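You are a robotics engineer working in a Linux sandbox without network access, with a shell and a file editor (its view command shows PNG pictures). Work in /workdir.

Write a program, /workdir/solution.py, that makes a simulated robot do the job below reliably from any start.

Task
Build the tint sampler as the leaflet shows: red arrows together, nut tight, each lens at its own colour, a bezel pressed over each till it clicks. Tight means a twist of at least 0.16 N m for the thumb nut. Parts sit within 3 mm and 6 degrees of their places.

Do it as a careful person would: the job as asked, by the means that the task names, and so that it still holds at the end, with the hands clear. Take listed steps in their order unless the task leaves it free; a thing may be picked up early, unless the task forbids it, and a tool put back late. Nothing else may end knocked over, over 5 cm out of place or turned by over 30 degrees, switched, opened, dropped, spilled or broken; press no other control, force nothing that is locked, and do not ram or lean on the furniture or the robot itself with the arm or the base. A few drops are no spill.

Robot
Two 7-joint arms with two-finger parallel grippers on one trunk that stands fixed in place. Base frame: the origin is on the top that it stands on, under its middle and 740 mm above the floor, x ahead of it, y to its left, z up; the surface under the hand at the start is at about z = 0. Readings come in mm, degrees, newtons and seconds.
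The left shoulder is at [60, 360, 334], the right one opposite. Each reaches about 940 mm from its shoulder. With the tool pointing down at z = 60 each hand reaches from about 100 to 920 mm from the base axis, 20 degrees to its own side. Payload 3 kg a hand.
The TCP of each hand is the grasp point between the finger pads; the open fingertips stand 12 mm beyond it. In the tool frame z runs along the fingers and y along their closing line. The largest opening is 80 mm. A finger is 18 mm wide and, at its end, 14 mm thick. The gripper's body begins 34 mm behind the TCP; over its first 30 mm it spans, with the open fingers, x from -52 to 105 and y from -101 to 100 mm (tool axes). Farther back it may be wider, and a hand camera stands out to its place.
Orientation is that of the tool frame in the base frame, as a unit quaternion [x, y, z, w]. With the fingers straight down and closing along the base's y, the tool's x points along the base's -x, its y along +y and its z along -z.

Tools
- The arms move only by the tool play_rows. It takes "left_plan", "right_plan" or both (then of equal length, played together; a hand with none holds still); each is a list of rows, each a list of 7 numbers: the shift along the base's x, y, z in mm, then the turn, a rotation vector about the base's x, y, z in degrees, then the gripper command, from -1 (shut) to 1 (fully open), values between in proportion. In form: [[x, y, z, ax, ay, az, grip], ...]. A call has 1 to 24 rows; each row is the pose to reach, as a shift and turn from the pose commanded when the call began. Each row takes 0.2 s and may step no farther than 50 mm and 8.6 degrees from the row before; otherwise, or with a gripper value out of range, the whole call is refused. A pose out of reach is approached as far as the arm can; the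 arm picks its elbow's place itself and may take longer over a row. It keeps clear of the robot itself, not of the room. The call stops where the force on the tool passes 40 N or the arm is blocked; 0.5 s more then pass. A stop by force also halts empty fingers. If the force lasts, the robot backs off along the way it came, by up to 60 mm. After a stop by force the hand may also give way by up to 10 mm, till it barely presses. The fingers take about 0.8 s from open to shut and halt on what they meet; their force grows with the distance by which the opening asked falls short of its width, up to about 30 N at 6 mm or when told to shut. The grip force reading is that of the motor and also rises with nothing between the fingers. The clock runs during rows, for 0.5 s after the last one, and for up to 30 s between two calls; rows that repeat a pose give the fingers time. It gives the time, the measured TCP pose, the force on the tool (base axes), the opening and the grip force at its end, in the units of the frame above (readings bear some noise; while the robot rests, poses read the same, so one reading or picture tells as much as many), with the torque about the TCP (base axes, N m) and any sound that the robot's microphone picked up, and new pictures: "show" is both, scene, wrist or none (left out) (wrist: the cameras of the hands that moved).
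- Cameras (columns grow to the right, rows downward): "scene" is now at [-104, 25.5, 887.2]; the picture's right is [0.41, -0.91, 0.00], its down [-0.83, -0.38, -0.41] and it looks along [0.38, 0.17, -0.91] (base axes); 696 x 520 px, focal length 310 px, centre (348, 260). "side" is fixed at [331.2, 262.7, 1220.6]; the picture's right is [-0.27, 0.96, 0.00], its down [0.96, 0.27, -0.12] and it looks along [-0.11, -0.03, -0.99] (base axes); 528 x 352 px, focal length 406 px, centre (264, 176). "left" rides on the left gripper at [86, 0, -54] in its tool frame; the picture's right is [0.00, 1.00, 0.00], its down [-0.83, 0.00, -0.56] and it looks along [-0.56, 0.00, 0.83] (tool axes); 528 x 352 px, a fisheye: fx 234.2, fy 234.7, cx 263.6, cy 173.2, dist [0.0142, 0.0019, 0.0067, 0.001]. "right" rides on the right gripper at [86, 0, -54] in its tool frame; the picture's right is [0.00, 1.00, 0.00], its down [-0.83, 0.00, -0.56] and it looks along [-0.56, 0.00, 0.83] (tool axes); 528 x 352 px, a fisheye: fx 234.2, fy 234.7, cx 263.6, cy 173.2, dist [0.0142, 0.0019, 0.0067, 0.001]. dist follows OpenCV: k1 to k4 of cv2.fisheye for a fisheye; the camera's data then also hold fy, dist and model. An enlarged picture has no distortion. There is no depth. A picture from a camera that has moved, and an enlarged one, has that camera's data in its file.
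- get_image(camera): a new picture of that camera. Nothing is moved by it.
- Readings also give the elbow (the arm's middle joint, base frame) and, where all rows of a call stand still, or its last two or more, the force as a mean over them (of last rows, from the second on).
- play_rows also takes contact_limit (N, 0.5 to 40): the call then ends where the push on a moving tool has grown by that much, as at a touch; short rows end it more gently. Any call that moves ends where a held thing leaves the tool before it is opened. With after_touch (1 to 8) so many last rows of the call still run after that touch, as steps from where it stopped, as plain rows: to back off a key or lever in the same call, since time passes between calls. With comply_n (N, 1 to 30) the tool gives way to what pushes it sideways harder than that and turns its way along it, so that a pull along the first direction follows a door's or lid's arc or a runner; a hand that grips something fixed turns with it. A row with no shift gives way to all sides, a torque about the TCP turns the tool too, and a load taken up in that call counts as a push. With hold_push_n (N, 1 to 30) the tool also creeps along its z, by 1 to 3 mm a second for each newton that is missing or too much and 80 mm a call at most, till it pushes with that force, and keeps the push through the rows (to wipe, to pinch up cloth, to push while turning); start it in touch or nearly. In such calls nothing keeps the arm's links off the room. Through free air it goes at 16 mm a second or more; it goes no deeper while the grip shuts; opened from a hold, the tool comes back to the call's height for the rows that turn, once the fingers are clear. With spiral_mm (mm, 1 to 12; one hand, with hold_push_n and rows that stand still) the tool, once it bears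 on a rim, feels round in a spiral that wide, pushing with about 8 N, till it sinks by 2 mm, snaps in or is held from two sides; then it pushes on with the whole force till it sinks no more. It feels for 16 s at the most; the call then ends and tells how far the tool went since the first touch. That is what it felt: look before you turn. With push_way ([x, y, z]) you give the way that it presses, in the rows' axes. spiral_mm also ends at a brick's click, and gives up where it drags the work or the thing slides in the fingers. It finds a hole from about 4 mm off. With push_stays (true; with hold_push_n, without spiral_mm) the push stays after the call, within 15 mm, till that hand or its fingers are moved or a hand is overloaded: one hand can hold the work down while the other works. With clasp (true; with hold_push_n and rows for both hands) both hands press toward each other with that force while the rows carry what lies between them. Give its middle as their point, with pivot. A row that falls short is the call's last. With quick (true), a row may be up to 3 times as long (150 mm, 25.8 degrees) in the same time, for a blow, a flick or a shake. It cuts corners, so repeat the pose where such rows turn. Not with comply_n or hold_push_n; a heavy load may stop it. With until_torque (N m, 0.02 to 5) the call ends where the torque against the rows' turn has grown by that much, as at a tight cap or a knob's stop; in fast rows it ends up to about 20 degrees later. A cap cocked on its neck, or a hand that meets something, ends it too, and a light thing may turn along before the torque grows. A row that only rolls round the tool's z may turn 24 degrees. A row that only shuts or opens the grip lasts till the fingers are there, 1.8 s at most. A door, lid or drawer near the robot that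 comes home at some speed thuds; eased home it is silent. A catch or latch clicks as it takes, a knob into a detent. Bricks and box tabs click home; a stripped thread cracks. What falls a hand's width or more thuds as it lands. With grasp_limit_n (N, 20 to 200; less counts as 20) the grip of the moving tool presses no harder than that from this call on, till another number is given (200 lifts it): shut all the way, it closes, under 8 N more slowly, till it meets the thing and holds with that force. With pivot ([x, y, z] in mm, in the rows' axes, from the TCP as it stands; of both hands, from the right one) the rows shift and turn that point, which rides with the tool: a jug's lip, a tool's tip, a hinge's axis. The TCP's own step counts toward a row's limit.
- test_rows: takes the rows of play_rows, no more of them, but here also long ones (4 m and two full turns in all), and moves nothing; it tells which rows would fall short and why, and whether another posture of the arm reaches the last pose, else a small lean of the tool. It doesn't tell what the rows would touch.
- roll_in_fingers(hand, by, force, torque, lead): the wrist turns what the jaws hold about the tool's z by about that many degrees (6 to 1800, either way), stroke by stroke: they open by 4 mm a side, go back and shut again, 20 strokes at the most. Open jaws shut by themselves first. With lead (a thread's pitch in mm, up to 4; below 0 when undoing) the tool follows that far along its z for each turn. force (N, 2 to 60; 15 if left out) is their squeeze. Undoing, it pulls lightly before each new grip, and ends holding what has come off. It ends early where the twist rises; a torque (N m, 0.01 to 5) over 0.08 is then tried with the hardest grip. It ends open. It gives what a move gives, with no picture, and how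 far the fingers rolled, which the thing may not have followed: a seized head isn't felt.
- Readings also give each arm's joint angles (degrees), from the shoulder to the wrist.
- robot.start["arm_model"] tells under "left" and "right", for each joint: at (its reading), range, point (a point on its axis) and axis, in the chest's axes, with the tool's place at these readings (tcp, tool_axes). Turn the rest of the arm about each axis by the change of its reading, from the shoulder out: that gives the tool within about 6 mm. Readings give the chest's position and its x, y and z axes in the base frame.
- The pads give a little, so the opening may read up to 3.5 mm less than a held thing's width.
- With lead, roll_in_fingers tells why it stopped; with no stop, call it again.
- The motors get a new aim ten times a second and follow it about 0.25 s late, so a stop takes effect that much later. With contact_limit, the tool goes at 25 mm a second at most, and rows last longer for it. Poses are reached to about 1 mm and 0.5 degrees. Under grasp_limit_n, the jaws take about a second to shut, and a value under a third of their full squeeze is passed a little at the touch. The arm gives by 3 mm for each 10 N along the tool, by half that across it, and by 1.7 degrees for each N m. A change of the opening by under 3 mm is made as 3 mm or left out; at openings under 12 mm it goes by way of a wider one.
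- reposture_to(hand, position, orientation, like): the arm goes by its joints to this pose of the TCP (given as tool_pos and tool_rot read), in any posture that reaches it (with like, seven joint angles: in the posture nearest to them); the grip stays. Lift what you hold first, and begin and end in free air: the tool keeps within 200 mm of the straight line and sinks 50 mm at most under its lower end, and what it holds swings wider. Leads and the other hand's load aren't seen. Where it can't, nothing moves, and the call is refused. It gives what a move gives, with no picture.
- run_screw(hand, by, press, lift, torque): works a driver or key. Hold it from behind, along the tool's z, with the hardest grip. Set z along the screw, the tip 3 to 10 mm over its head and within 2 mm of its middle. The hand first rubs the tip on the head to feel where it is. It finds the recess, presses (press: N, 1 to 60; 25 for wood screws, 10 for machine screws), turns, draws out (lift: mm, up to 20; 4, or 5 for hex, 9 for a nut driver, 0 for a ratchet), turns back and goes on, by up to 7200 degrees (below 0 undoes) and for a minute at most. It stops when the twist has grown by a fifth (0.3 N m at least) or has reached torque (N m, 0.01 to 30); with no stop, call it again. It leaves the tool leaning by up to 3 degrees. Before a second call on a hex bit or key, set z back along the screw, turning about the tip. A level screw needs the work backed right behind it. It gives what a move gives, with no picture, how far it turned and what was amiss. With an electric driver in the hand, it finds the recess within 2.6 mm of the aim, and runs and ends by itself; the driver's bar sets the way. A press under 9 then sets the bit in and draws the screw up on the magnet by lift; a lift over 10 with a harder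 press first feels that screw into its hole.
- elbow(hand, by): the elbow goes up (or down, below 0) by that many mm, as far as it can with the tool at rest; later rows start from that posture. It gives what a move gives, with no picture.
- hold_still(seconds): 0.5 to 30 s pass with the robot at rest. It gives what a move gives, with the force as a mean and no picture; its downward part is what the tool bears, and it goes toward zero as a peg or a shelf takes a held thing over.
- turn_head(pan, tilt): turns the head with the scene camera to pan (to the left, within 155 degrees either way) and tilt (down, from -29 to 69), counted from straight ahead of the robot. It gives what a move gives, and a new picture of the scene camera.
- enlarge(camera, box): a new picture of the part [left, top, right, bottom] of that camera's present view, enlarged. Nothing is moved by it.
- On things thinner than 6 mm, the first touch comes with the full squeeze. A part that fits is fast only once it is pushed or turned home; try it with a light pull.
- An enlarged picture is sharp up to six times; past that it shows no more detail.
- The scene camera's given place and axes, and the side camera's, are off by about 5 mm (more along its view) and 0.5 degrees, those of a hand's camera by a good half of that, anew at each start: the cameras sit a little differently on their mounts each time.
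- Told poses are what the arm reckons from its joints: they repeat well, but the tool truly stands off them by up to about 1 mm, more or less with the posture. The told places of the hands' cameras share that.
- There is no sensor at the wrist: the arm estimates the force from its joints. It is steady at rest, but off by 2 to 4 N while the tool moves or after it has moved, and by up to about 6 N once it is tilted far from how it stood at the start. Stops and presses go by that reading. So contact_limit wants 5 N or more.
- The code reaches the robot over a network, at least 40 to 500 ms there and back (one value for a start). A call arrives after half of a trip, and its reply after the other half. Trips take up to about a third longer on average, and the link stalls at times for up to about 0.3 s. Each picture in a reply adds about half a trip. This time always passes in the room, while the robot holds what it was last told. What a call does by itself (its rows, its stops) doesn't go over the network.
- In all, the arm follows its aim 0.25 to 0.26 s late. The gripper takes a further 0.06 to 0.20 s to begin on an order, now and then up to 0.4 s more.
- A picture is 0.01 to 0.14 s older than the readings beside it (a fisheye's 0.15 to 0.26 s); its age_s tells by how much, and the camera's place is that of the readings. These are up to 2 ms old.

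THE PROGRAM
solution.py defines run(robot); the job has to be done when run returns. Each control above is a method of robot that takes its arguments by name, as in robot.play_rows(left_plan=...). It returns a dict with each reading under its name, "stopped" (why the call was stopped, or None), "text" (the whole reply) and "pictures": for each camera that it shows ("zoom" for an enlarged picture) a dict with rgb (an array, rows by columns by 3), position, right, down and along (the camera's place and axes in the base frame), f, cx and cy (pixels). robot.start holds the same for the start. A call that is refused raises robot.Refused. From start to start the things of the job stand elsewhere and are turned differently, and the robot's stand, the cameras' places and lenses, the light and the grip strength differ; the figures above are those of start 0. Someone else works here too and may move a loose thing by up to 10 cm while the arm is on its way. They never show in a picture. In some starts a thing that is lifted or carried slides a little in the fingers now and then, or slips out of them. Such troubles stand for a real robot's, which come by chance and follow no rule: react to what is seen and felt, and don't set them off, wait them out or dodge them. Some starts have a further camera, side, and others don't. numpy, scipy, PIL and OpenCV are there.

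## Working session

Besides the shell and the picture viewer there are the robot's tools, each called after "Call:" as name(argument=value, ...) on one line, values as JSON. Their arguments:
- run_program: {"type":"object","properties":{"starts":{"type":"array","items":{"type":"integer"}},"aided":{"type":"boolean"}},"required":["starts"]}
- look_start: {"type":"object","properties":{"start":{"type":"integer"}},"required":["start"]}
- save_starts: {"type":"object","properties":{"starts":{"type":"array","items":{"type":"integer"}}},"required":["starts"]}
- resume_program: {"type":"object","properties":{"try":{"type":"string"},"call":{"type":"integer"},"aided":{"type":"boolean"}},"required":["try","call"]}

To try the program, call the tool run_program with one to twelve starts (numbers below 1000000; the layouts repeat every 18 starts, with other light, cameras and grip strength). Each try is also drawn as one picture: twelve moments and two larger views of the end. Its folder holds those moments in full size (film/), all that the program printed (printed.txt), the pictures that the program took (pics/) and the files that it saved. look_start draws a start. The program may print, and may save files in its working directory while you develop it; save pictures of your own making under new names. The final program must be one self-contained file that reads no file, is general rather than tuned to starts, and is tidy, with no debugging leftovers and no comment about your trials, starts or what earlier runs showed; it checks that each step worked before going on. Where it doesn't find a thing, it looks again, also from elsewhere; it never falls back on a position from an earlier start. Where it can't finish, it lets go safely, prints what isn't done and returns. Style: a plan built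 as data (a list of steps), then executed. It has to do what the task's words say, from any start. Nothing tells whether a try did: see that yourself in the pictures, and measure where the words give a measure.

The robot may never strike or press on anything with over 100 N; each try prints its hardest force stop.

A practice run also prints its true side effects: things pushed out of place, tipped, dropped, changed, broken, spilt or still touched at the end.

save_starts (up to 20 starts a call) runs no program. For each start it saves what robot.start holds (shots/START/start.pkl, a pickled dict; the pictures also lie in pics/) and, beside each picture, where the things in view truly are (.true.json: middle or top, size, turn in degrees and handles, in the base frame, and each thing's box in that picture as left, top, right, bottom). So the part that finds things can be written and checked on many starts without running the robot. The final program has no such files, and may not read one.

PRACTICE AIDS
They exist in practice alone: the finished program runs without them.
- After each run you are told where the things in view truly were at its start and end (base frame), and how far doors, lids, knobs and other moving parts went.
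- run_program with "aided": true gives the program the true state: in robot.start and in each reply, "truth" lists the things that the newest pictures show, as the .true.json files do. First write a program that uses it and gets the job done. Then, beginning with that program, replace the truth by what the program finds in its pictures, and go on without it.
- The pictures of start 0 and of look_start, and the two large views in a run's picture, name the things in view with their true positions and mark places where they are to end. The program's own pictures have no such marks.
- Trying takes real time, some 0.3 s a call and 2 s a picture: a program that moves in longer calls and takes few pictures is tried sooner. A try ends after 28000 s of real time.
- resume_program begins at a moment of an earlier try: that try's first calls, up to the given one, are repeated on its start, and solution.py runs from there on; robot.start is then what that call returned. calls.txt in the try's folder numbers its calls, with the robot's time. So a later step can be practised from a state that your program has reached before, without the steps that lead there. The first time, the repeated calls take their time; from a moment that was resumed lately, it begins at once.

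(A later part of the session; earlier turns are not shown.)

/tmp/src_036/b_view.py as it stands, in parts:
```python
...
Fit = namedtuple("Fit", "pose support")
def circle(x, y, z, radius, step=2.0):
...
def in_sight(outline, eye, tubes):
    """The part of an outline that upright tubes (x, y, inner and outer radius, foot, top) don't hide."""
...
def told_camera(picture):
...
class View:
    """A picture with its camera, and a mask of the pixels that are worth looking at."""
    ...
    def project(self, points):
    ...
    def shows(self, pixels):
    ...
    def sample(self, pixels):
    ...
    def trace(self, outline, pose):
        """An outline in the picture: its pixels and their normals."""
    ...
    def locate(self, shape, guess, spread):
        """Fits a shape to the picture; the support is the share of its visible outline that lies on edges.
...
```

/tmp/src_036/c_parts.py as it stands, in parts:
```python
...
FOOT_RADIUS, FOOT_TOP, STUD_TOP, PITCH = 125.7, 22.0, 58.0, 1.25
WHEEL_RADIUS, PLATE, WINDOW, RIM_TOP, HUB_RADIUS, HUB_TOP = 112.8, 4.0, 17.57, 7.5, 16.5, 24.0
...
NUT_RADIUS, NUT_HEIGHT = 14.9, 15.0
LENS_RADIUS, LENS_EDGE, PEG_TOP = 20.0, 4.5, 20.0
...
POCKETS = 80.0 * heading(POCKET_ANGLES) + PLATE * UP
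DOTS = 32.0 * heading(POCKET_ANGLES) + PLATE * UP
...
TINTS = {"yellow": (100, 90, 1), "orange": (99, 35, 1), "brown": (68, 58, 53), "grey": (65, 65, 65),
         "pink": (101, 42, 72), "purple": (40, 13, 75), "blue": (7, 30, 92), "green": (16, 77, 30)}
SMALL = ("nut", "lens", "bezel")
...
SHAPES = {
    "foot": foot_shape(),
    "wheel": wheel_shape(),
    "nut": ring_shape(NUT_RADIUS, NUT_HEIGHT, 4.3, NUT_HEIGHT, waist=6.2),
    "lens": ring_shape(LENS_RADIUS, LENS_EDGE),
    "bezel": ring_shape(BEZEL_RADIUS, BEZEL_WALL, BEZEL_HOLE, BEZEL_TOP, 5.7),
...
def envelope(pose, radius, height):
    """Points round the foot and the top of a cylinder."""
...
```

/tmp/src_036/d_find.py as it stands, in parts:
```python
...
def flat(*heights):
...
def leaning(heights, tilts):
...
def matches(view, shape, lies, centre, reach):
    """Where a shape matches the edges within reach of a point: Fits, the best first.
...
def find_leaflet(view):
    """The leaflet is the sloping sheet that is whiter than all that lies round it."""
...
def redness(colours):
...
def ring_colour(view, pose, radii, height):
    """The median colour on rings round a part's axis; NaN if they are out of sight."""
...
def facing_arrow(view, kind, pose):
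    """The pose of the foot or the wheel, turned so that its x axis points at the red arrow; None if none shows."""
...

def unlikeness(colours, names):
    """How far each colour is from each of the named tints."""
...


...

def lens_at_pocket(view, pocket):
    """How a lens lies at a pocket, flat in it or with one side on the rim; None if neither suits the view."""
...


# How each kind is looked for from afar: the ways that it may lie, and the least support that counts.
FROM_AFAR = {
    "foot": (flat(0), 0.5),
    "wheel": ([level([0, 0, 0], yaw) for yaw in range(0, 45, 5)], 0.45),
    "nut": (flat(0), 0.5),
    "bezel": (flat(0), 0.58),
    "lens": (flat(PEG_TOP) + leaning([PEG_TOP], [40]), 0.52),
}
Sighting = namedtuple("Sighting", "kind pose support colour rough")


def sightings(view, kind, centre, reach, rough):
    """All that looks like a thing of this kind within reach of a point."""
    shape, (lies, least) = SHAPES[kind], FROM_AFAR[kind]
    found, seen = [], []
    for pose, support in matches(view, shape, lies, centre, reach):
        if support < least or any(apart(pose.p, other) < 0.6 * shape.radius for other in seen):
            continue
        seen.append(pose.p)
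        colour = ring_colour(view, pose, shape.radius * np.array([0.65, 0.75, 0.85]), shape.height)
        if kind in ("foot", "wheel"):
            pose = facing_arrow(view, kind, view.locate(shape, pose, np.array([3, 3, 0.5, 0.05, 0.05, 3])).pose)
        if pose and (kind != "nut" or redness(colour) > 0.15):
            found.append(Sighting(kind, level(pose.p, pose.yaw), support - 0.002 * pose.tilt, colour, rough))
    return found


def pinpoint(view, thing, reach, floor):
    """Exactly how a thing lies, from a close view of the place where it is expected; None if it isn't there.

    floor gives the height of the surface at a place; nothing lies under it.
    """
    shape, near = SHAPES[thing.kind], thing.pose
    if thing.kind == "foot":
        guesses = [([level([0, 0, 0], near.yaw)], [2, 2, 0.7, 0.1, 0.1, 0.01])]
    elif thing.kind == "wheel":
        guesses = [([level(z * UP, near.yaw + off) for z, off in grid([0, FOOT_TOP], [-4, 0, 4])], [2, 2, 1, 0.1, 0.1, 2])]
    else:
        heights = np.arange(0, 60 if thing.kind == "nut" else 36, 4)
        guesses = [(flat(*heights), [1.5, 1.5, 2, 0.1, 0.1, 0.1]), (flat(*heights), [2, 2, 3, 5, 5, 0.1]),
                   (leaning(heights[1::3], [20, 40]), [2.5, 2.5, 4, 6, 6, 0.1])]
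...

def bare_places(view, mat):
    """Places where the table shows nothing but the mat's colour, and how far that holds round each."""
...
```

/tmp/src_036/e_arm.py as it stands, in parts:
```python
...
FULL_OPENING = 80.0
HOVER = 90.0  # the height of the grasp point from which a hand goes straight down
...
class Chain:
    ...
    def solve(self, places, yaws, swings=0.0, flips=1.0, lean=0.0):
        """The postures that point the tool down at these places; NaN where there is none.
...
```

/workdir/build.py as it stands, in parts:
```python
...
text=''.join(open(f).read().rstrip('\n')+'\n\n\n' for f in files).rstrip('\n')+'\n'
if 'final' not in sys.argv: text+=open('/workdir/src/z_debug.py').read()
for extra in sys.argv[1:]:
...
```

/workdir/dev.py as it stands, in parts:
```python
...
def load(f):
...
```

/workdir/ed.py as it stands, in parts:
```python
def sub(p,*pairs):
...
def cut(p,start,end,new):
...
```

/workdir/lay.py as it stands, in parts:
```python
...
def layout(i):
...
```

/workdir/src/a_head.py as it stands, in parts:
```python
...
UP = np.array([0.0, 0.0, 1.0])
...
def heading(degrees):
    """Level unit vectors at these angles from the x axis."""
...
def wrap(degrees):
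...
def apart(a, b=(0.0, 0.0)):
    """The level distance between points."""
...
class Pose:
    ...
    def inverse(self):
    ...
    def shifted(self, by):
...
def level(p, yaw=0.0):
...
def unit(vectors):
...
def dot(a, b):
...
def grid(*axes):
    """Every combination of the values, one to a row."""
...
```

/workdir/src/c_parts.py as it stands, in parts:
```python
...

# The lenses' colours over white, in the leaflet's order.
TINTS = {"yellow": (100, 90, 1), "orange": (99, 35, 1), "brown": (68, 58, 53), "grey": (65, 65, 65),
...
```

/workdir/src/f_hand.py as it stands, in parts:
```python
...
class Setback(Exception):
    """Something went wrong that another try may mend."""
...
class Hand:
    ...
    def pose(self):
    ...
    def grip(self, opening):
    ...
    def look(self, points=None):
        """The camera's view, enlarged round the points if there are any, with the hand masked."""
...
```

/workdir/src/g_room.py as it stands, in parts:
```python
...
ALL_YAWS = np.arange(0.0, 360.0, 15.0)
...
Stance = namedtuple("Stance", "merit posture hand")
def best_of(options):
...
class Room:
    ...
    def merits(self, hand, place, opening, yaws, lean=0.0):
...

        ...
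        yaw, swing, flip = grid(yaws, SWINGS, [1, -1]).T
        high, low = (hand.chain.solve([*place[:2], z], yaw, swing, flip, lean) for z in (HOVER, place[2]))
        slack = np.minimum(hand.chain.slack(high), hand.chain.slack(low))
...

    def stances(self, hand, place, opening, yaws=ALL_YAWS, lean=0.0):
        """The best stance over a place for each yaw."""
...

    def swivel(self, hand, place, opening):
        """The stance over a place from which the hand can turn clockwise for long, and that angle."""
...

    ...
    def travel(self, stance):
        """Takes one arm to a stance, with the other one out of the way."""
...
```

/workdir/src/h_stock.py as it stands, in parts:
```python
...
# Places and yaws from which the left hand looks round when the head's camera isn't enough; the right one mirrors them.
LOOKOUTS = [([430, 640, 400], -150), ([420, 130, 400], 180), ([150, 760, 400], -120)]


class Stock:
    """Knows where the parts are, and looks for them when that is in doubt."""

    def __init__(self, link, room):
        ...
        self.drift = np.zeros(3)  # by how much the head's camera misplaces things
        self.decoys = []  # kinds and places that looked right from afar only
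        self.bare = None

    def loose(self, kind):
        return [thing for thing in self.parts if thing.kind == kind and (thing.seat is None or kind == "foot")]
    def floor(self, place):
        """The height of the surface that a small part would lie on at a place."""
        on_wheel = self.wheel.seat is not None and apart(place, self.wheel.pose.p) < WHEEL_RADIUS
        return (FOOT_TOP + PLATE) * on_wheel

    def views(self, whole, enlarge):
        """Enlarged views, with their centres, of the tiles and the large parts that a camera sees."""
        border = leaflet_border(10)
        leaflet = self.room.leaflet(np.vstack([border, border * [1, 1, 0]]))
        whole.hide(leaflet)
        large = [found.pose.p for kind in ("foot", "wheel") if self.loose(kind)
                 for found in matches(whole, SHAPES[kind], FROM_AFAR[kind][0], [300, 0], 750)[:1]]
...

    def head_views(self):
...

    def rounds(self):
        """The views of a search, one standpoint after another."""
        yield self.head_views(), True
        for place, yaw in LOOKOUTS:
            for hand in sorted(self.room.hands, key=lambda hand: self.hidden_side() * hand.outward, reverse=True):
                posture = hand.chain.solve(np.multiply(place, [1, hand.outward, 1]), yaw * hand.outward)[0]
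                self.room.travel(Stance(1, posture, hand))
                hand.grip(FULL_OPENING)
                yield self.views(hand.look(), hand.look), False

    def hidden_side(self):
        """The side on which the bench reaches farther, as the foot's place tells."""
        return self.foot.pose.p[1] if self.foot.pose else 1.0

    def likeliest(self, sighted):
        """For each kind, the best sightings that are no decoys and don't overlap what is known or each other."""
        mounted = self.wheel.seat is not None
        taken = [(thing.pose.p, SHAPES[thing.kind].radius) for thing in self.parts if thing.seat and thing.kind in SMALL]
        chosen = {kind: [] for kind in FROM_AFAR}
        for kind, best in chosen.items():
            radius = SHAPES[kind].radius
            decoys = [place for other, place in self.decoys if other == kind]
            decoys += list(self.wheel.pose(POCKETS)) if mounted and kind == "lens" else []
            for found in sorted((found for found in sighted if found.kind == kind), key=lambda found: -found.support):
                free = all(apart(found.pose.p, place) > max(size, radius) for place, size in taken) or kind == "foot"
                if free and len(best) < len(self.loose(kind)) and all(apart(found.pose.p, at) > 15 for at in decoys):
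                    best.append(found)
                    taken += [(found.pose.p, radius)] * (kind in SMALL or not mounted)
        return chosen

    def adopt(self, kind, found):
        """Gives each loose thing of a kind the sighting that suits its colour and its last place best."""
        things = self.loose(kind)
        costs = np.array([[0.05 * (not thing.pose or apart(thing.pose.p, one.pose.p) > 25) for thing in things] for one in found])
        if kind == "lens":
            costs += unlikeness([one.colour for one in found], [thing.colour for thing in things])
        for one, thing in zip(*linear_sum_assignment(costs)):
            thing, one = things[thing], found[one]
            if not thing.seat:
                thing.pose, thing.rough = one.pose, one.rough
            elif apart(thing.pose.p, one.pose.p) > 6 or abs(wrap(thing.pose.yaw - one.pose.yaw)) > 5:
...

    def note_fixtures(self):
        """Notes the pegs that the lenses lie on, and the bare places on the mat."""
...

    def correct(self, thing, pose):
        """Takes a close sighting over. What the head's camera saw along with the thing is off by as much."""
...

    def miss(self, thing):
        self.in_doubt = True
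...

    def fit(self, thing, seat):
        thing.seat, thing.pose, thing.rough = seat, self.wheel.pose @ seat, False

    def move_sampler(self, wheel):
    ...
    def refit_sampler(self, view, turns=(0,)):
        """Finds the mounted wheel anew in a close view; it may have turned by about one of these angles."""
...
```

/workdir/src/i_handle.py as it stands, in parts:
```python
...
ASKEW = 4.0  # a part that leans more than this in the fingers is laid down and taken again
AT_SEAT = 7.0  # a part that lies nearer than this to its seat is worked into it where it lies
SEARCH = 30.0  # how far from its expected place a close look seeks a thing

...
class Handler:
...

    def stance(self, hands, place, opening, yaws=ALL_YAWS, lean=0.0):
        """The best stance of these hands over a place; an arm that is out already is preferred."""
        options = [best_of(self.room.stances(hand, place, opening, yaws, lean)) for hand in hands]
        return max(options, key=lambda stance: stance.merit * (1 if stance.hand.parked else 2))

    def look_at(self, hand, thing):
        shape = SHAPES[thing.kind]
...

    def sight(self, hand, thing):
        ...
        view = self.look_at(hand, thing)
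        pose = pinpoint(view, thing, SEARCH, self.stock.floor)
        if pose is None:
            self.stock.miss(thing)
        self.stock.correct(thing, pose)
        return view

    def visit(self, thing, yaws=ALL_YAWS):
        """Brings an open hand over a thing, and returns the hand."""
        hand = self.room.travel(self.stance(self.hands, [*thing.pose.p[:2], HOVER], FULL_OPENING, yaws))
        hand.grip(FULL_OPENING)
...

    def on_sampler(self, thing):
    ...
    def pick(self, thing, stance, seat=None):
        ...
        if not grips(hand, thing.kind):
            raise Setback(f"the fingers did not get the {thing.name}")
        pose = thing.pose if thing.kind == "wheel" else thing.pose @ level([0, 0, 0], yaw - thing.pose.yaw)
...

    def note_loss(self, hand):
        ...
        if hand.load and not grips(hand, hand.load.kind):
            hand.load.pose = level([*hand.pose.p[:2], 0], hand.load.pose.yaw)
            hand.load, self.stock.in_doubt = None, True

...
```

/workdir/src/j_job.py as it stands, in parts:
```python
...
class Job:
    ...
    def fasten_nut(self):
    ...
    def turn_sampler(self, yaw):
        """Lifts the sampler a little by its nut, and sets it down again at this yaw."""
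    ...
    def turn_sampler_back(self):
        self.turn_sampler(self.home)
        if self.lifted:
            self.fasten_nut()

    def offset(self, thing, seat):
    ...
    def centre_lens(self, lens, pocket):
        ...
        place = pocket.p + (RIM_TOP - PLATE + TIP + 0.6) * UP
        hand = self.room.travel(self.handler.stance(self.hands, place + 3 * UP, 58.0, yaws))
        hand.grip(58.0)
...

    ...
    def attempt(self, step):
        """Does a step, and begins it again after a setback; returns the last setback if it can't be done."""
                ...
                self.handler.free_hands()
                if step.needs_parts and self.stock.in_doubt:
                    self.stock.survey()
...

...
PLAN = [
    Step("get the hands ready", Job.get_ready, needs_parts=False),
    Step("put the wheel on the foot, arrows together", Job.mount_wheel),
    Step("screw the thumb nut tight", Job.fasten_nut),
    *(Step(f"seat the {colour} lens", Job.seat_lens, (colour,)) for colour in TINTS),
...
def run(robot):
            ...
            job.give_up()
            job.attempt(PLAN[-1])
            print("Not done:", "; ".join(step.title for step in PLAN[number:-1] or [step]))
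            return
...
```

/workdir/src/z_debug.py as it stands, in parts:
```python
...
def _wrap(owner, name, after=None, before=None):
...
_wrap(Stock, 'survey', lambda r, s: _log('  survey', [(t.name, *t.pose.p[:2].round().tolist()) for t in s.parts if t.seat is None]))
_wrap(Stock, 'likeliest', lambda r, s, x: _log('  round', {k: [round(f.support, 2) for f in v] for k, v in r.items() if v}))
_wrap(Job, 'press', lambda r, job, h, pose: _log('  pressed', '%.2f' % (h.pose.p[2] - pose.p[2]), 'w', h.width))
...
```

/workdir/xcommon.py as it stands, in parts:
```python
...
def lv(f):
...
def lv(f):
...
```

```bash
cd /workdir; cat > t34.py <<'E'
exec(open('xcommon.py').read())
import re
rows=[]
for tr in sorted(glob.glob('runs/0*/trace.txt')):
    for l in open(tr):
        m=re.search(r'sight (\w+) lens \[([^\]]*)\] yaw (\S+) tilt (\S+) .* (v\d+_lens)',l)
        if not m or 'start99' in tr: continue
        p=np.array(m[2].split(),float); name=m[1]
        if '038_start72' in tr: name={'grey':'brown','brown':'grey'}.get(name,name)
        try: v=lv(os.path.dirname(tr)+'/'+m[5]+'.pkl')
        except Exception: continue
        px=v.project(level(p)(np.array([16.5,24])[:,None,None]*heading(np.arange(0,360,5))+4.5*UP)); ok=v.shows(px).all(0)
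        c=v.sample(px[:,ok]); rows.append((name,tr[5:-10],m[5],p[2],c))
pickle.dump(rows,open('v/lenscol2.pkl','wb'))
print(len(rows))
for r in rows:
    if not 17<r[3]<24: print(r[:4],np.median(r[4],1).round().tolist())
for t in (0,.3,.4,.5):
  for n in ('brown','grey'):
    R=[r for r in rows if r[0]==n]
    U=np.array([unit(np.median(r[4][0]-t*r[4][1],0)) for r in R]); on=np.array([17<r[3]<24 for r in R])
    print(t,n,np.median(U[on],0).round(3).tolist(),'sd',U[on].std(0).round(3).tolist(),'off peg',U[~on].round(2).tolist())
for n in TINTS:
    U=np.array([unit(np.median(r[4][0],0)) for r in rows if r[0]==n]); print(n,len(U),(100*np.median(U,0)).round(),U.std(0))
E
python t34.py; python - <<'E'
exec(open('/workdir/xcommon.py').read())
from lay import layout
for i in range(18):
    s=pickle.load(open(f'/workdir/shots/{i}/start.pkl','rb'))['pictures']['scene']; f=find_leaflet(View(s,told_camera(s)))
    print(i,f.pose.p[:2].round(),'%.2f'%f.support,layout(i)['foot'][0][:2],end=' | ')
E
```

```text
192
('yellow', '029_start38', 'v018_lens', np.float64(27.61)) [[165.0, 136.0, 0.0], [34.0, 34.0, 35.0]]
('orange', '029_start38', 'v021_lens', np.float64(27.27)) [[171.0, 57.0, 1.0], [38.0, 38.0, 39.0]]
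('brown', '029_start38', 'v024_lens', np.float64(4.7)) [[103.0, 81.0, 69.0], [50.0, 29.0, 24.0]]
('brown', '029_start38', 'v025_lens', np.float64(32.46)) [[72.0, 49.0, 41.0], [48.0, 48.0, 50.0]]
('brown', '029_start38', 'v026_lens', np.float64(4.84)) [[104.0, 84.0, 73.0], [40.0, 28.0, 19.0]]
('brown', '029_start38', 'v027_lens', np.float64(32.38)) [[64.0, 41.0, 30.0], [43.0, 42.0, 42.0]]
('brown', '029_start38', 'v028_lens', np.float64(27.12)) [[72.0, 49.0, 38.0], [44.0, 43.0, 42.0]]
('brown', '029_start38', 'v029_lens', np.float64(25.14)) [[39.0, 38.0, 38.0], [27.0, 26.0, 27.0]]
('brown', '029_start38', 'v030_lens', np.float64(4.41)) [[138.0, 132.0, 130.0], [29.0, 29.0, 29.0]]
('brown', '029_start38', 'v031_lens', np.float64(4.41)) [[112.0, 109.0, 106.0], [17.0, 15.0, 15.0]]
('brown', '036_start62', 'v026_lens', np.float64(1.78)) [[80.0, 78.0, 54.0], [58.0, 97.0, 76.0]]
('pink', '036_start62', 'v033_lens', np.float64(1.99)) [[165.0, 67.0, 101.0], [68.0, 105.0, 83.0]]
('pink', '036_start62', 'v034_lens', np.float64(1.96)) [[153.0, 60.0, 92.0], [48.0, 84.0, 64.0]]
('yellow', '036_start63', 'v025_lens', np.float64(1.9)) [[163.0, 136.0, 1.0], [46.0, 88.0, 62.0]]
('brown', '036_start63', 'v032_lens', np.float64(1.41)) [[62.0, 61.0, 38.0], [39.0, 75.0, 53.0]]
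('brown', '036_start63', 'v033_lens', np.float64(1.18)) [[65.0, 64.0, 40.0], [41.0, 79.0, 56.0]]
('brown', '036_start63', 'v034_lens', np.float64(1.47)) [[67.0, 66.0, 42.0], [43.0, 82.0, 58.0]]
('brown', '036_start63', 'v035_lens', np.float64(1.64)) [[58.0, 58.0, 36.0], [37.0, 72.0, 50.0]]
('brown', '036_start63', 'v036_lens', np.float64(1.64)) [[69.0, 68.0, 43.0], [45.0, 84.0, 60.0]]
('brown', '036_start63', 'v037_lens', np.float64(1.48)) [[68.0, 65.0, 41.0], [45.0, 82.0, 60.0]]
('brown', '036_start63', 'v038_lens', np.float64(1.54)) [[66.0, 63.0, 39.0], [43.0, 80.0, 57.0]]
('brown', '036_start63', 'v039_lens', np.float64(1.4)) [[67.0, 65.0, 41.0], [43.0, 80.0, 57.0]]
('brown', '036_start63', 'v040_lens', np.float64(1.53)) [[59.0, 56.0, 35.0], [37.0, 71.0, 50.0]]
('brown', '036_start63', 'v041_lens', np.float64(1.63)) [[62.0, 62.0, 39.0], [40.0, 77.0, 55.0]]
('brown', '036_start63', 'v042_lens', np.float64(1.59)) [[61.0, 59.0, 37.0], [39.0, 74.0, 53.0]]
('brown', '036_start63', 'v043_lens', np.float64(1.59)) [[62.0, 61.0, 38.0], [40.0, 76.0, 54.0]]
('brown', '036_start63', 'v044_lens', np.float64(1.49)) [[59.0, 58.0, 37.0], [38.0, 73.0, 52.0]]
('brown', '036_start63', 'v045_lens', np.float64(1.45)) [[62.0, 61.0, 39.0], [40.0, 75.0, 54.0]]
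('brown', '036_start63', 'v046_lens', np.float64(1.14)) [[65.0, 64.0, 40.0], [42.0, 80.0, 57.0]]
('brown', '036_start63', 'v047_lens', np.float64(1.42)) [[63.0, 62.0, 39.0], [40.0, 77.0, 55.0]]
('brown', '036_start63', 'v048_lens', np.float64(1.81)) [[77.0, 78.0, 50.0], [51.0, 96.0, 70.0]]
('brown', '036_start63', 'v049_lens', np.float64(2.01)) [[73.0, 74.0, 48.0], [48.0, 92.0, 65.0]]
('brown', '036_start63', 'v050_lens', np.float64(1.88)) [[74.0, 75.0, 48.0], [47.0, 94.0, 66.0]]
('brown', '038_start80', 'v025_lens', np.float64(1.62)) [[59.0, 60.0, 42.0], [40.0, 73.0, 58.0]]
('yellow', '038_start81', 'v020_lens', np.float64(1.7)) [[139.0, 118.0, 1.0], [40.0, 77.0, 59.0]]
('green', '041_start85', 'v039_lens', np.float64(1.4)) [[17.0, 91.0, 30.0], [28.0, 60.0, 45.0]]
0 brown [0.7020000219345093, 0.5540000200271606, 0.44699999690055847] sd [0.017000000923871994, 0.007000000216066837, 0.020999999716877937] off peg [[0.699999988079071, 0.5400000214576721, 0.4699999988079071], [0.75, 0.5099999904632568, 0.4300000071525574], [0.6800000071525574, 0.550000011920929, 0.47999998927116394], [0.7799999713897705, 0.5, 0.3700000047683716], [0.7599999904632568, 0.5099999904632568, 0.4000000059604645], [0.5899999737739563, 0.5799999833106995, 0.5600000023841858], [0.6000000238418579, 0.5699999928474426, 0.5600000023841858], [0.5899999737739563, 0.5799999833106995, 0.5600000023841858], [0.6499999761581421, 0.6299999952316284, 0.4300000071525574], [0.6499999761581421, 0.6399999856948853, 0.4000000059604645], [0.6499999761581421, 0.6399999856948853, 0.4099999964237213], [0.6499999761581421, 0.6399999856948853, 0.4099999964237213], [0.6499999761581421, 0.6399999856948853, 0.4000000059604645], [0.6499999761581421, 0.6399999856948853, 0.4099999964237213], [0.6600000262260437, 0.6299999952316284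, 0.4000000059604645], [0.6600000262260437, 0.6299999952316284, 0.38999998569488525], [0.6600000262260437, 0.6399999856948853, 0.4000000059604645], [0.6600000262260437, 0.6399999856948853, 0.38999998569488525], [0.6499999761581421, 0.6499999761581421, 0.4000000059604645], [0.6600000262260437, 0.6399999856948853, 0.4000000059604645], [0.6600000262260437, 0.6399999856948853, 0.4000000059604645], [0.6499999761581421, 0.6399999856948853, 0.4000000059604645], [0.6499999761581421, 0.6399999856948853, 0.4099999964237213], [0.6499999761581421, 0.6399999856948853, 0.4000000059604645], [0.6499999761581421, 0.6399999856948853, 0.4000000059604645], [0.6399999856948853, 0.6499999761581421, 0.4099999964237213], [0.6399999856948853, 0.6499999761581421, 0.41999998688697815], [0.6399999856948853, 0.6499999761581421, 0.4099999964237213], [0.6299999952316284, 0.6399999856948853, 0.44999998807907104]]
0 grey [0.5989999771118164, 0.5809999704360962, 0.5559999942779541] sd [0.017999999225139618, 0.006000000052154064, 0.01899999938905239] off peg []
0.3 brown [0.7770000100135803, 0.5180000066757202, 0.3630000054836273] sd [0.02199999988079071, 0.014000000432133675, 0.028999999165534973] off peg [[0.699999988079071, 0.550000011920929, 0.46000000834465027], [0.8100000023841858, 0.47999998927116394, 0.33000001311302185], [0.699999988079071, 0.550000011920929, 0.46000000834465027], [0.8399999737739563, 0.4699999988079071, 0.2800000011920929], [0.8100000023841858, 0.47999998927116394, 0.33000001311302185], [0.6000000238418579, 0.5699999928474426, 0.5600000023841858], [0.6000000238418579, 0.5699999928474426, 0.5600000023841858], [0.5899999737739563, 0.5799999833106995, 0.5600000023841858], [0.7300000190734863, 0.5699999928474426, 0.3700000047683716], [0.75, 0.5699999928474426, 0.33000001311302185],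 [0.75, 0.5699999928474426, 0.3400000035762787], [0.7400000095367432, 0.5699999928474426, 0.3400000035762787], [0.75, 0.5799999833106995, 0.33000001311302185], [0.7400000095367432, 0.5799999833106995, 0.3400000035762787], [0.75, 0.5699999928474426, 0.3400000035762787], [0.75, 0.5699999928474426, 0.33000001311302185], [0.75, 0.5699999928474426, 0.33000001311302185], [0.7599999904632568, 0.5699999928474426, 0.3100000023841858], [0.75, 0.5799999833106995, 0.33000001311302185], [0.75, 0.5699999928474426, 0.33000001311302185], [0.75, 0.5699999928474426, 0.33000001311302185], [0.75, 0.5699999928474426, 0.33000001311302185], [0.75, 0.5699999928474426, 0.33000001311302185], [0.75, 0.5699999928474426, 0.3400000035762787], [0.75, 0.5799999833106995, 0.33000001311302185], [0.7300000190734863, 0.5899999737739563, 0.3499999940395355], [0.7300000190734863, 0.5899999737739563, 0.3499999940395355], [0.7300000190734863, 0.5899999737739563, 0.3400000035762787], [0.7200000286102295, 0.5799999833106995, 0.3799999952316284]]
0.3 grey [0.5889999866485596, 0.5759999752044678, 0.5680000185966492] sd [0.01899999938905239, 0.007000000216066837, 0.017999999225139618] off peg []
0.4 brown [0.8289999961853027, 0.47999998927116394, 0.2849999964237213] sd [0.029999999329447746, 0.02800000086426735, 0.04699999839067459] off peg [[0.6899999976158142, 0.550000011920929, 0.46000000834465027], [0.8500000238418579, 0.4399999976158142, 0.30000001192092896], [0.7099999785423279, 0.5400000214576721, 0.44999998807907104], [0.8600000143051147, 0.44999998807907104, 0.23000000417232513], [0.8399999737739563, 0.46000000834465027, 0.28999999165534973], [0.6100000143051147, 0.5799999833106995, 0.550000011920929], [0.6000000238418579, 0.5699999928474426, 0.5600000023841858], [0.6000000238418579, 0.5799999833106995, 0.5600000023841858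], [0.7799999713897705, 0.5400000214576721, 0.33000001311302185], [0.800000011920929, 0.5299999713897705, 0.2800000011920929], [0.7900000214576721, 0.5299999713897705, 0.30000001192092896], [0.7900000214576721, 0.5400000214576721, 0.30000001192092896], [0.7900000214576721, 0.5400000214576721, 0.28999999165534973], [0.7900000214576721, 0.5400000214576721, 0.30000001192092896], [0.800000011920929, 0.5299999713897705, 0.30000001192092896], [0.800000011920929, 0.5299999713897705, 0.28999999165534973], [0.800000011920929, 0.5299999713897705, 0.28999999165534973], [0.8100000023841858, 0.5199999809265137, 0.27000001072883606], [0.7900000214576721, 0.5299999713897705, 0.28999999165534973], [0.800000011920929, 0.5299999713897705, 0.2800000011920929], [0.800000011920929, 0.5299999713897705, 0.2800000011920929], [0.800000011920929, 0.5299999713897705, 0.2800000011920929], [0.800000011920929, 0.5299999713897705, 0.28999999165534973], [0.7900000214576721, 0.5299999713897705, 0.28999999165534973], [0.7900000214576721, 0.5400000214576721, 0.28999999165534973], [0.7799999713897705, 0.550000011920929, 0.3100000023841858], [0.7799999713897705, 0.550000011920929, 0.30000001192092896], [0.7799999713897705, 0.550000011920929, 0.30000001192092896], [0.7599999904632568, 0.550000011920929, 0.3400000035762787]]
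0.4 grey [0.5770000219345093, 0.5720000267028809, 0.5759999752044678] sd [0.02199999988079071, 0.008999999612569809, 0.017999999225139618] off peg []
0.5 brown [0.9309999942779541, 0.35600000619888306, 0.07400000095367432] sd [0.024000000208616257, 0.039000000804662704, 0.06499999761581421] off peg [[0.6899999976158142, 0.550000011920929, 0.4699999988079071], [0.8799999952316284, 0.41999998688697815, 0.23000000417232513], [0.7200000286102295, 0.5299999713897705, 0.44999998807907104], [0.8899999856948853, 0.41999998688697815, 0.17000000178813934], [0.8700000047683716, 0.4300000071525574, 0.23999999463558197], [0.6299999952316284, 0.550000011920929, 0.550000011920929], [0.6000000238418579, 0.5699999928474426, 0.5600000023841858], [0.6000000238418579, 0.5799999833106995, 0.5600000023841858], [0.8399999737739563, 0.47999998927116394, 0.27000001072883606], [0.8600000143051147, 0.4699999988079071, 0.2199999988079071], [0.8500000238418579, 0.4699999988079071, 0.23999999463558197], [0.8399999737739563, 0.47999998927116394, 0.25], [0.8500000238418579, 0.47999998927116394, 0.23000000417232513], [0.8399999737739563, 0.47999998927116394, 0.23999999463558197], [0.8500000238418579, 0.4699999988079071, 0.23999999463558197], [0.8500000238418579, 0.4699999988079071, 0.23000000417232513], [0.8600000143051147, 0.46000000834465027, 0.23000000417232513], [0.8600000143051147, 0.46000000834465027, 0.20999999344348907], [0.8500000238418579, 0.4699999988079071, 0.23000000417232513], [0.8600000143051147, 0.46000000834465027, 0.2199999988079071], [0.8600000143051147, 0.4699999988079071, 0.2199999988079071], [0.8600000143051147, 0.46000000834465027, 0.23000000417232513], [0.8500000238418579, 0.4699999988079071, 0.23000000417232513], [0.8500000238418579, 0.4699999988079071, 0.23000000417232513], [0.8500000238418579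, 0.4699999988079071, 0.23000000417232513], [0.8399999737739563, 0.49000000953674316, 0.25], [0.8399999737739563, 0.49000000953674316, 0.25], [0.8399999737739563, 0.49000000953674316, 0.23999999463558197], [0.8199999928474426, 0.49000000953674316, 0.2800000011920929]]
0.5 grey [0.5569999814033508, 0.5649999976158142, 0.6060000061988831] sd [0.03200000151991844, 0.014000000432133675, 0.023000000044703484] off peg []
yellow 23 [77. 63.  0.] [0.01 0.01 0.  ]
orange 21 [95. 30.  0.] [0.   0.01 0.  ]
brown 53 [68. 56. 43.] [0.04 0.05 0.04]
grey 19 [60. 58. 56.] [0.02 0.01 0.02]
pink 21 [82. 29. 49.] [0.01 0.01 0.02]
purple 18 [49. 15. 86.] [0.02 0.01 0.01]
blue 18 [ 6. 31. 95.] [0.01 0.01 0.  ]
green 19 [18. 93. 33.] [0.02 0.01 0.02]
0 [508. 305.] 0.93 [290. 230.] | 1 [550. 185.] 0.88 [383. 177.] | 2 [555. 170.] 0.85 [340. 180.] | 3 [581. 238.] 0.66 [340. 180.] | 4 [527. 145.] 0.94 [340. 180.] | 5 [561. 229.] 0.99 [362. 161.] | 6 [578. 235.] 0.61 [340. 180.] | 7 [572. 206.] 0.92 [393. 170.] | 8 [429. 330.] 0.89 [248. 257.] | 9 [ 533. -210.] 0.84 [ 290. -270.] | 10 [527. 277.] 0.71 [340. 280.] | 11 [538. 226.] 1.00 [340. 166.] | 12 [552. 145.] 0.91 [275. 165.] | 13 [569. 151.] 0.61 [340.  80.] | 14 [575. 260.] 0.67 [375. 174.] | 15 [516. 252.] 0.85 [297. 261.] | 16 [558. 117.] 0.90 [340. 180.] | 17 [539. 157.] 0.89 [361. 164.] | 
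```

```bash
cd /workdir; cp -r src src_041; cat > e1.py <<'E'
from ed import *
cut('src/c_parts.py',"# The lenses' colours over white","SMALL =",'''# The lenses' own colours, in the leaflet's order, and the share of the ground that shows through each.
TINTS = {"yellow": (77, 63, 0), "orange": (95, 30, 0), "brown": (79, 52, 33), "grey": (58, 58, 58),
         "pink": (82, 29, 49), "purple": (49, 15, 86), "blue": (6, 31, 95), "green": (18, 93, 33)}
CLEARNESS = np.array([0.36 * (colour in ("brown", "grey")) for colour in TINTS])

''')
cut('src/d_find.py',"def unlikeness","def lens_at_pocket",'''def unlikeness(colours):
    """How far colours are from the tints, whatever their brightness."""
    return np.nan_to_num(((unit(colours) - unit(np.array(list(TINTS.values())))) ** 2).sum(-1))


def tint_misfits(view, lens):
    """How badly the lens at a pose suits each tint, allowing for the ground that is seen beside it."""
    rings = np.multiply.outer([LENS_RADIUS - 4, LENS_RADIUS + 4], heading(np.arange(0, 360, 10))) + LENS_EDGE * UP
    pixels = view.project(lens(rings))
    inside, ground = view.sample(pixels[:, view.shows(pixels).all(0)])
    return dict(zip(TINTS, unlikeness(np.median(inside - CLEARNESS[:, None, None] * ground, 1))))


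def read_dots(view, wheel):
    """For each colour, the number of the pocket that has its dot."""
    eye, colours = wheel.inverse()(view.camera.p), []
    for centre in DOTS:
        seen = view.colours(wheel(in_sight(circle(*centre, 6.0), eye, SHAPES["wheel"].tubes).points))
        colours.append(np.median(seen, 0) if len(seen) else np.full(3, np.nan))
    if np.isnan(colours).any(1).sum() > 1:
        return None
    return dict(zip(TINTS, linear_sum_assignment(unlikeness(np.array(colours)[:, None]).T)[1]))


''')
cut('src/d_find.py',"# How each kind is looked for from afar","def bare_places",'''# How each kind is looked for from afar: the ways that it may lie, and the least support that counts.
# A kind may be mistaken for one that comes after it, but not the other way round.
FROM_AFAR = {
    "foot": (flat(0), 0.5),
    "wheel": ([level([0, 0, 0], yaw) for yaw in range(0, 45, 5)], 0.45),
    "nut": (flat(0), 0.5),
    "bezel": (flat(0) + leaning([8], [25]), 0.58),
    "lens": (flat(0) + leaning([0], [40]), 0.52),
}
Sighting = namedtuple("Sighting", "kind pose support rough misfits", defaults=(False, {}))


def sightings(view, kind, centre, reach, rough=False):
    """All that looks like a thing of this kind within reach of a point, and lies about as high as that.

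    The red of an arrow or of the nut leaves no doubt, and adds to the support.
    """
    shape, (lies, least) = SHAPES[kind], FROM_AFAR[kind]
    height = max(centre[2], PEG_TOP * (kind == "lens"))
    fits = matches(view, shape, [lie.shifted(height * UP) for lie in lies], centre, reach)
    found, seen = [], []
    for pose, support in sorted(((pose, support - 0.002 * pose.tilt) for pose, support in fits), key=lambda fit: -fit[1]):
        if support < least or any(apart(pose.p, other) < 0.6 * shape.radius for other in seen):
            continue
        seen.append(pose.p)
        if kind in ("foot", "wheel"):
            pose = facing_arrow(view, kind, view.locate(shape, pose, np.array([3, 3, 0.5, 0.05, 0.05, 3])).pose)
        if pose and (kind != "nut" or redness(ring_colour(view, pose, [9.5, 11, 12.5], NUT_HEIGHT)) > 0.15):
            support += 0.2 * (kind in ("foot", "wheel", "nut"))
            misfits = tint_misfits(view, pose) if kind == "lens" else {}
            found.append(Sighting(kind, level(pose.p, pose.yaw), support, rough, misfits))
    return found


def explained_by(found, other):
    """Whether the sighting of a small part shows only what another sighting shows."""
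    distance = apart(found.pose.p, other.pose.p)
    if other.kind in SMALL:
        return found.kind in SMALL and distance < 40
    return found.kind in SMALL and distance < SHAPES[other.kind].radius and found.pose.p[2] < FOOT_TOP


def pinpoint(view, thing, reach, may_lie):
    """Exactly how a thing lies, from a close view of the place where it is expected; None if it isn't there."""
    shape, near = SHAPES[thing.kind], thing.pose
    if thing.kind == "foot":
        guesses = [([level([0, 0, 0], near.yaw)], [2, 2, 0.7, 0.1, 0.1, 0.01])]
    elif thing.kind == "wheel":
        lies = [level(z * UP, near.yaw + off) for z, off in grid([0, FOOT_TOP], [-4, 0, 4])]
        guesses = [(lies, [2, 2, 1, 0.1, 0.1, 2])]
    else:
        heights = np.arange(0, 60 if thing.kind == "nut" else 40, 4)
        guesses = [(flat(*heights), [1.5, 1.5, 2, 0.1, 0.1, 0.1]), (flat(*heights), [2, 2, 3, 5, 5, 0.1]),
                   (leaning(heights[1::3], [20, 40]), [2.5, 2.5, 4, 6, 6, 0.1])]
    best = Fit(None, 0.55)
    for lies, spread in guesses:
        found = [guess for guess, _ in matches(view, shape, lies, near.p, reach) if may_lie(thing.kind, guess)]
        for guess in found[:3]:
            fit = view.locate(shape, guess, np.array(spread))
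            if fit.support > best.support + 0.02 and may_lie(thing.kind, fit.pose):
                best = fit
        if best.support > 0.9:
            break
    if best.pose and thing.kind in ("foot", "wheel"):
        return facing_arrow(view, thing.kind, best.pose) or best.pose
    return best.pose


''')
sub('src/h_stock.py',('''LOOKOUTS = [([430, 640, 400], -150), ([420, 130, 400], 180), ([150, 760, 400], -120)]
''','''LOOKOUTS = [([430, 640, 400], -150), ([420, 130, 400], 180), ([150, 760, 400], -120)]
OVERLOOK = 300.0  # from this height a hand's camera sees all of the sampler
SURE, REMEMBERED = 0.64, 0.56  # merits: of a sighting that ends the search, and of the place where a thing last was
AT_SEAT = 7.0  # a part that lies nearer than this to its seat is worked into it where it lies
'''),('''  # kinds and places that looked right from afar only''','''  # the kinds and places at which a close look found nothing'''),
('''        self.bare = None

''','''        self.overview = self.bare = None

'''))
cut('src/h_stock.py',"    def views(self","    def views(self",'') if 0 else None
sub('src/h_stock.py',('''        return (FOOT_TOP + PLATE) * on_wheel
''','''        return (FOOT_TOP + PLATE) * on_wheel

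    def may_lie(self, kind, pose):
        """Whether a loose part can lie so: not under or far over the surface there, nor where one is fitted."""
        fitted = [thing.pose.p for thing in self.parts if thing.kind == kind and thing.seat]
        height = pose.p[2] - self.floor(pose.p)
        return kind not in SMALL or -4.5 < height < 32 and all(apart(pose.p, place) > AT_SEAT for place in fitted)
'''))
cut('src/h_stock.py',"    def rounds(self","    def note_fixtures",'''    def rounds(self):
        """The views of a search, one standpoint after another; first those on the leaflet's side of the bench."""
        yield self.head_views(), True
        for place, yaw in LOOKOUTS:
            for hand in sorted(self.room.hands, key=lambda hand: -hand.outward * self.room.leaflet.p[1]):
                with suppress(Setback):
                    posture = hand.chain.solve(np.multiply(place, [1, hand.outward, 1]), yaw * hand.outward)[0]
                    self.room.travel(Stance(1, posture, hand)).grip(FULL_OPENING)
                    yield self.views(hand.look(), hand.look), False

    def inspect_sampler(self):
        """Sightings, from straight above, of the mounted sampler and of loose parts that lie on it."""
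        hand = self.room.travel(self.room.stance(self.room.hands, self.foot.pose(OVERLOOK * UP), FULL_OPENING))
        hand.grip(FULL_OPENING)
        view = hand.look(envelope(self.foot.pose, FOOT_RADIUS + 25, FOOT_TOP))
        foot = pinpoint(view, self.foot, 45, self.may_lie)
        if foot is None:
            return []
        self.move_sampler(foot.shifted(FOOT_TOP * UP))
        self.refit_sampler(view, (-3, 0, 3))
        pockets, top = self.wheel.pose(POCKETS), self.wheel.pose(RIM_TOP * UP)
        strays = [found for kind in SMALL if self.loose(kind) for found in sightings(view, kind, top, FOOT_RADIUS)
                  if self.may_lie(kind, found.pose) and apart(found.pose.p, top) < FOOT_RADIUS
                  and (kind != "lens" or apart(found.pose.p, pockets).min() > AT_SEAT)]
        return [Sighting("foot", self.foot.pose, 2.0), *strays]

    def merit(self, thing, found):
        """How well a sighting suits a thing, by its support, its colour and what is known of its place."""
        stayed = bool(thing.pose and apart(thing.pose.p, found.pose.p) < 25)
        misled = sum(kind == thing.kind and apart(place, found.pose.p) < 20 for kind, place in self.decoys)
        return found.support + 0.05 * stayed - 0.15 * misled - min(3 * found.misfits.get(thing.colour, 0), 0.3)

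    def likeliest(self, sighted):
        """Shares the sightings out among the loose things; where a thing last was counts as a weak sighting."""
        remembered = [Sighting(kind, thing.pose, REMEMBERED, thing.rough, {other: other != thing.colour for other in TINTS})
                      for kind in FROM_AFAR for thing in self.loose(kind) if thing.pose]
        distinct, shares = [], {}
        for found in sorted(sighted, key=lambda found: (list(FROM_AFAR).index(found.kind), -found.support)) + remembered:
            if not any(explained_by(found, other) for other in distinct):
                distinct.append(found)
        for kind in FROM_AFAR:
            things, options = self.loose(kind), [found for found in distinct if found.kind == kind]
            merits = np.reshape([self.merit(thing, found) for thing in things for found in options], (len(things), len(options)))
            shares.update({things[row]: options[column] for row, column in zip(*linear_sum_assignment(merits, True))})
        return shares

    def survey(self):
        """Looks for the loose parts from one standpoint after another, till all are clearly seen."""
        wanted = [thing for kind in FROM_AFAR for thing in self.loose(kind)]
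        sighted = self.inspect_sampler() if self.wheel.seat else []
        for views, rough in self.rounds():
            sighted += [found for view, centre, reach in views for kind in FROM_AFAR if self.loose(kind)
                        for found in sightings(view, kind, centre, reach, rough)]
            shares = self.likeliest(sighted)
            if all(thing in shares and self.merit(thing, shares[thing]) > SURE for thing in wanted):
                break
        missing = [thing.name for thing in wanted if not thing.pose and thing not in shares]
        if missing:
            raise Setback("not found: " + ", ".join(missing))
        for thing, found in shares.items():
            if not thing.seat:
                thing.pose, thing.rough = found.pose, found.rough
            elif apart(thing.pose.p, found.pose.p) > 6 or abs(wrap(thing.pose.yaw - found.pose.yaw)) > 5:
                self.move_sampler(found.pose.shifted(FOOT_TOP * UP))
        if self.bare is None:
            self.note_fixtures()
        self.in_doubt = False

''')
cut('src/h_stock.py',"    def miss(self","    def fit(self",'''    def check_tint(self, lens, view):
        """If a lens proves to have the colour of another loose one, the two were mixed up."""
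        misfits = tint_misfits(view, lens.pose)
        other = min(self.loose("lens"), key=lambda other: misfits[other.colour] - 0.01 * (other is lens))
        if other is not lens:
            lens.pose, lens.rough, other.pose, other.rough = other.pose, other.rough, lens.pose, lens.rough
            raise Setback(f"this is the {other.name}")

    def miss(self, thing):
        self.in_doubt = True
        self.decoys.append((thing.kind, thing.pose.p))
        raise Setback(f"the {thing.name} is not where it was")

''')
sub('src/g_room.py',('''for z in (HOVER, place[2]))''','''for z in (max(HOVER, place[2]), place[2]))'''),
('''    def swivel(self''','''    def stance(self, hands, place, opening, yaws=ALL_YAWS, lean=0.0):
        """The best stance of these hands over a place; an arm that is out already is preferred."""
        options = [best_of(self.stances(hand, place, opening, yaws, lean)) for hand in hands]
        return max(options, key=lambda stance: stance.merit * (1 if stance.hand.parked else 2))

    def swivel(self'''))
cut('src/i_handle.py',"    def stance(self","    def look_at",'')
sub('src/i_handle.py',('''AT_SEAT = 7.0  # a part that lies nearer than this to its seat is worked into it where it lies
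''',''),('self.stock.floor)','self.stock.may_lie)'),
('''        self.stock.correct(thing, pose)
''','''        self.stock.correct(thing, pose)
        if thing.kind == "lens" and not self.on_sampler(thing):
            self.stock.check_tint(thing, view)
'''),
('''            raise Setback(f"the fingers did not get the {thing.name}")''','''            self.stock.miss(thing)'''),
('''level([*hand.pose.p[:2], 0], hand.load.pose.yaw)''','''level([*hand.pose.p[:2], self.stock.floor(hand.pose.p)], hand.load.pose.yaw)'''))
s=open('/workdir/src/i_handle.py').read().replace('self.stance(','self.room.stance('); open('/workdir/src/i_handle.py','w').write(s)
sub('src/j_job.py',('self.handler.stance(','self.room.stance('),
('''        self.turn_sampler(self.home)
        if self.lifted:
            self.fasten_nut()''','''        if self.lifted:
            self.turn_sampler(self.home)
            self.fasten_nut()'''),
('''                if step.needs_parts and self.stock.in_doubt:''','''                if step.needs_parts and (self.stock.in_doubt or failures % 4 == 3):'''),
('''            job.attempt(PLAN[-1])
''','''            for closing in PLAN[max(number + 1, len(PLAN) - 2):]:
                job.attempt(closing)
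'''))
sub('src/z_debug.py',('''_wrap(Stock, 'likeliest', lambda r, s, x: _log('  round', {k: [round(f.support, 2) for f in v] for k, v in r.items() if v}))''',
'''_wrap(Stock, 'likeliest', lambda r, s, x: _log('  round', len(r), 'weakest', sorted((round(float(s.merit(t, f)), 2), t.name, *f.pose.p.round().tolist()) for t, f in r.items())[:3]))
_wrap(Stock, 'inspect_sampler', lambda r, s: _log('  inspect', [(f.kind, round(f.support, 2), *f.pose.p.round().tolist()) for f in r]))
_wrap(globals(), 'tint_misfits', lambda r, view, lens: view.camera.p[2] < 200 and _log('  tint', sorted((round(float(v), 3), k) for k, v in r.items())[:2]))'''))
E
python e1.py; python build.py
```

```text
1827 lines
```

```bash
cd /workdir; cat > t35.py <<'E'
exec(open('xcommon.py').read())
from lay import layout
import types,multiprocessing as mp
BZ=json.load(open('bezels.json'))
ORDER=['grey','brown','orange','yellow','green','blue','purple','pink']
def true_lenses(start):
    best=[]
    for f in glob.glob(f'/workdir/shots/{start%18}/pics/*.true.json'):
        l=[t['centre'] for t in json.load(open(f))['things'] if 'disc' in t['name']]
        if len(l)>len(best): best=l
    return dict(zip(ORDER,best)) if len(best)==8 else None
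def one(run):
    start=int(run.split('start')[1]); L=layout(start); L['bezel']=np.array(BZ[str(start%18)])
    R=[]
    for f in sorted(glob.glob(run+'/pics/*.png')):
        n=int(os.path.basename(f)[:3]); kind=os.path.basename(f)[4:-4]
        if n==0: continue
        d=load(f); v=View(d,told_camera(d))
        if kind=='scene' and R: break
        if not R and kind!='scene': continue
        if v.camera.p[2]<300: break
        if kind!='zoom': R.append([v])
        else: R[-1].append(v)
    room=types.SimpleNamespace(things=[],leaflet=find_leaflet(R[0][0]).pose); s=Stock(None,room); s.overview=R[0][0]; used=[0]
    def rounds():
        for k,(whole,*zooms) in enumerate(R):
            used[0]+=1
            def enlarge(points):
                return min(zooms,key=lambda z:np.abs(z.project(points).clip(-300,900).mean(0)-z.size/2).sum())
            if zooms: yield s.views(whole,enlarge),k==0
    s.rounds=rounds; last={}
    o=s.likeliest; s.likeliest=lambda x:last.setdefault('a',[]).append(o(x)) or last['a'][-1]
    try: s.survey()
    except Setback as e: return f'{run[5:]} {e}'
    T=true_lenses(start); out=f'{run[5:]} rounds {used[0]}/{len(R)}'
    err=lambda t:apart(T[t.colour],t.pose.p) if t.kind=='lens' and T else apart(L[t.kind],t.pose.p).min() if t.kind in L else -1
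    w=max(s.parts,key=err); B=np.array([b.pose.p for b in s.bezels])
    m=sorted((round(float(s.merit(t,f))-.05,2),t.name) for t,f in last['a'][-1].items())[:2]
    return out+f' worst {w.name} {err(w):.0f} bezels {max(apart(B,b).min() for b in L["bezel"]):.0f} {"" if T else "noT"} {m}'
runs=[r for r in sorted(glob.glob('runs/0*')) if r>='runs/036' and r[:8] not in('runs/039','runs/040')]
if len(sys.argv)>1: runs=[r for r in sorted(glob.glob('runs/0*')) if any(a in r for a in sys.argv[1:])]
with mp.Pool(2) as P:
    for r in P.imap(one,runs): print(r,flush=True)
E
time OMP_NUM_THREADS=1 python t35.py
```

```text
036_start54 rounds 2/2 worst nut 8 bezels 7  [(0.75, 'bezel'), (0.77, 'yellow lens')]
036_start60 rounds 2/2 worst bezel 7 bezels 7  [(0.67, 'bezel'), (0.71, 'grey lens')]
036_start62 rounds 2/2 worst bezel 6 bezels 6  [(0.5, 'brown lens'), (0.71, 'blue lens')]
036_start63 rounds 2/2 worst bezel 10 bezels 10  [(0.63, 'green lens'), (0.67, 'pink lens')]
036_start64 rounds 2/2 worst wheel 11 bezels 5  [(0.69, 'pink lens'), (0.73, 'brown lens')]
036_start71 rounds 2/2 worst wheel 6 bezels 3  [(0.73, 'bezel'), (0.74, 'bezel')]multiprocessing.pool.RemoteTraceback: 
"""
Traceback (most recent call last):
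  File "/workdir/t35.py", line 24, in one
    room=types.SimpleNamespace(things=[],leaflet=find_leaflet(R[0][0]).pose); s=Stock(None,room); s.overview=R[0][0]; used=[0]
                                                              ~^^^
IndexError: list index out of range
"""

The above exception was the direct cause of the following exception:

Traceback (most recent call last):
  File "/workdir/t35.py", line 43, in <module>
    for r in P.imap(one,runs): print(r,flush=True)
             ~~~~~~^^^^^^^^^^
IndexError: list index out of range

real	0m37.295s
user	1m12.162s
sys	0m1.322s
```

```bash
cd /workdir; time OMP_NUM_THREADS=1 python t35.py 038_ 041_ 035_
```

```text
035_start56 rounds 3/4 worst nut 13 bezels 10  [(0.68, 'pink lens'), (0.73, 'grey lens')]
038_start72 rounds 2/2 worst bezel 11 bezels 11  [(0.7, 'bezel'), (0.73, 'bezel')]
038_start78 rounds 1/1 worst bezel 9 bezels 9  [(0.64, 'bezel'), (0.64, 'grey lens')]
038_start80 rounds 2/2 worst bezel 14 bezels 14  [(0.5, 'brown lens'), (0.71, 'bezel')]
038_start81 rounds 2/2 worst bezel 12 bezels 12  [(0.64, 'green lens'), (0.67, 'orange lens')]
038_start82 rounds 2/2 worst bezel 10 bezels 10  [(0.69, 'bezel'), (0.71, 'pink lens')]
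038_start89 rounds 2/2 worst bezel 12 bezels 12  [(0.71, 'bezel'), (0.72, 'bezel')]
041_start73 rounds 1/1 worst bezel 5 bezels 5  [(0.73, 'wheel'), (0.74, 'pink lens')]
041_start76 rounds 2/2 worst nut 7 bezels 5  [(0.69, 'bezel'), (0.72, 'orange lens')]
041_start83 rounds 2/2 worst bezel 10 bezels 10  [(0.73, 'bezel'), (0.74, 'bezel')]
041_start84 rounds 2/2 worst wheel 10 bezels 5  [(0.75, 'pink lens'), (0.77, 'bezel')]
041_start85 rounds 1/1 worst bezel 12 bezels 12  [(0.72, 'bezel'), (0.75, 'bezel')]
041_start86 rounds 1/1 worst bezel 16 bezels 16  [(0.71, 'bezel'), (0.72, 'pink lens')]
041_start87 rounds 2/2 worst nut 14 bezels 11  [(0.69, 'bezel'), (0.72, 'bezel')]
041_start99 rounds 2/2 worst bezel 30 bezels 30  [(0.65, 'green lens'), (0.67, 'brown lens')]
real	1m30.857s
user	2m49.419s
sys	0m2.688s
```

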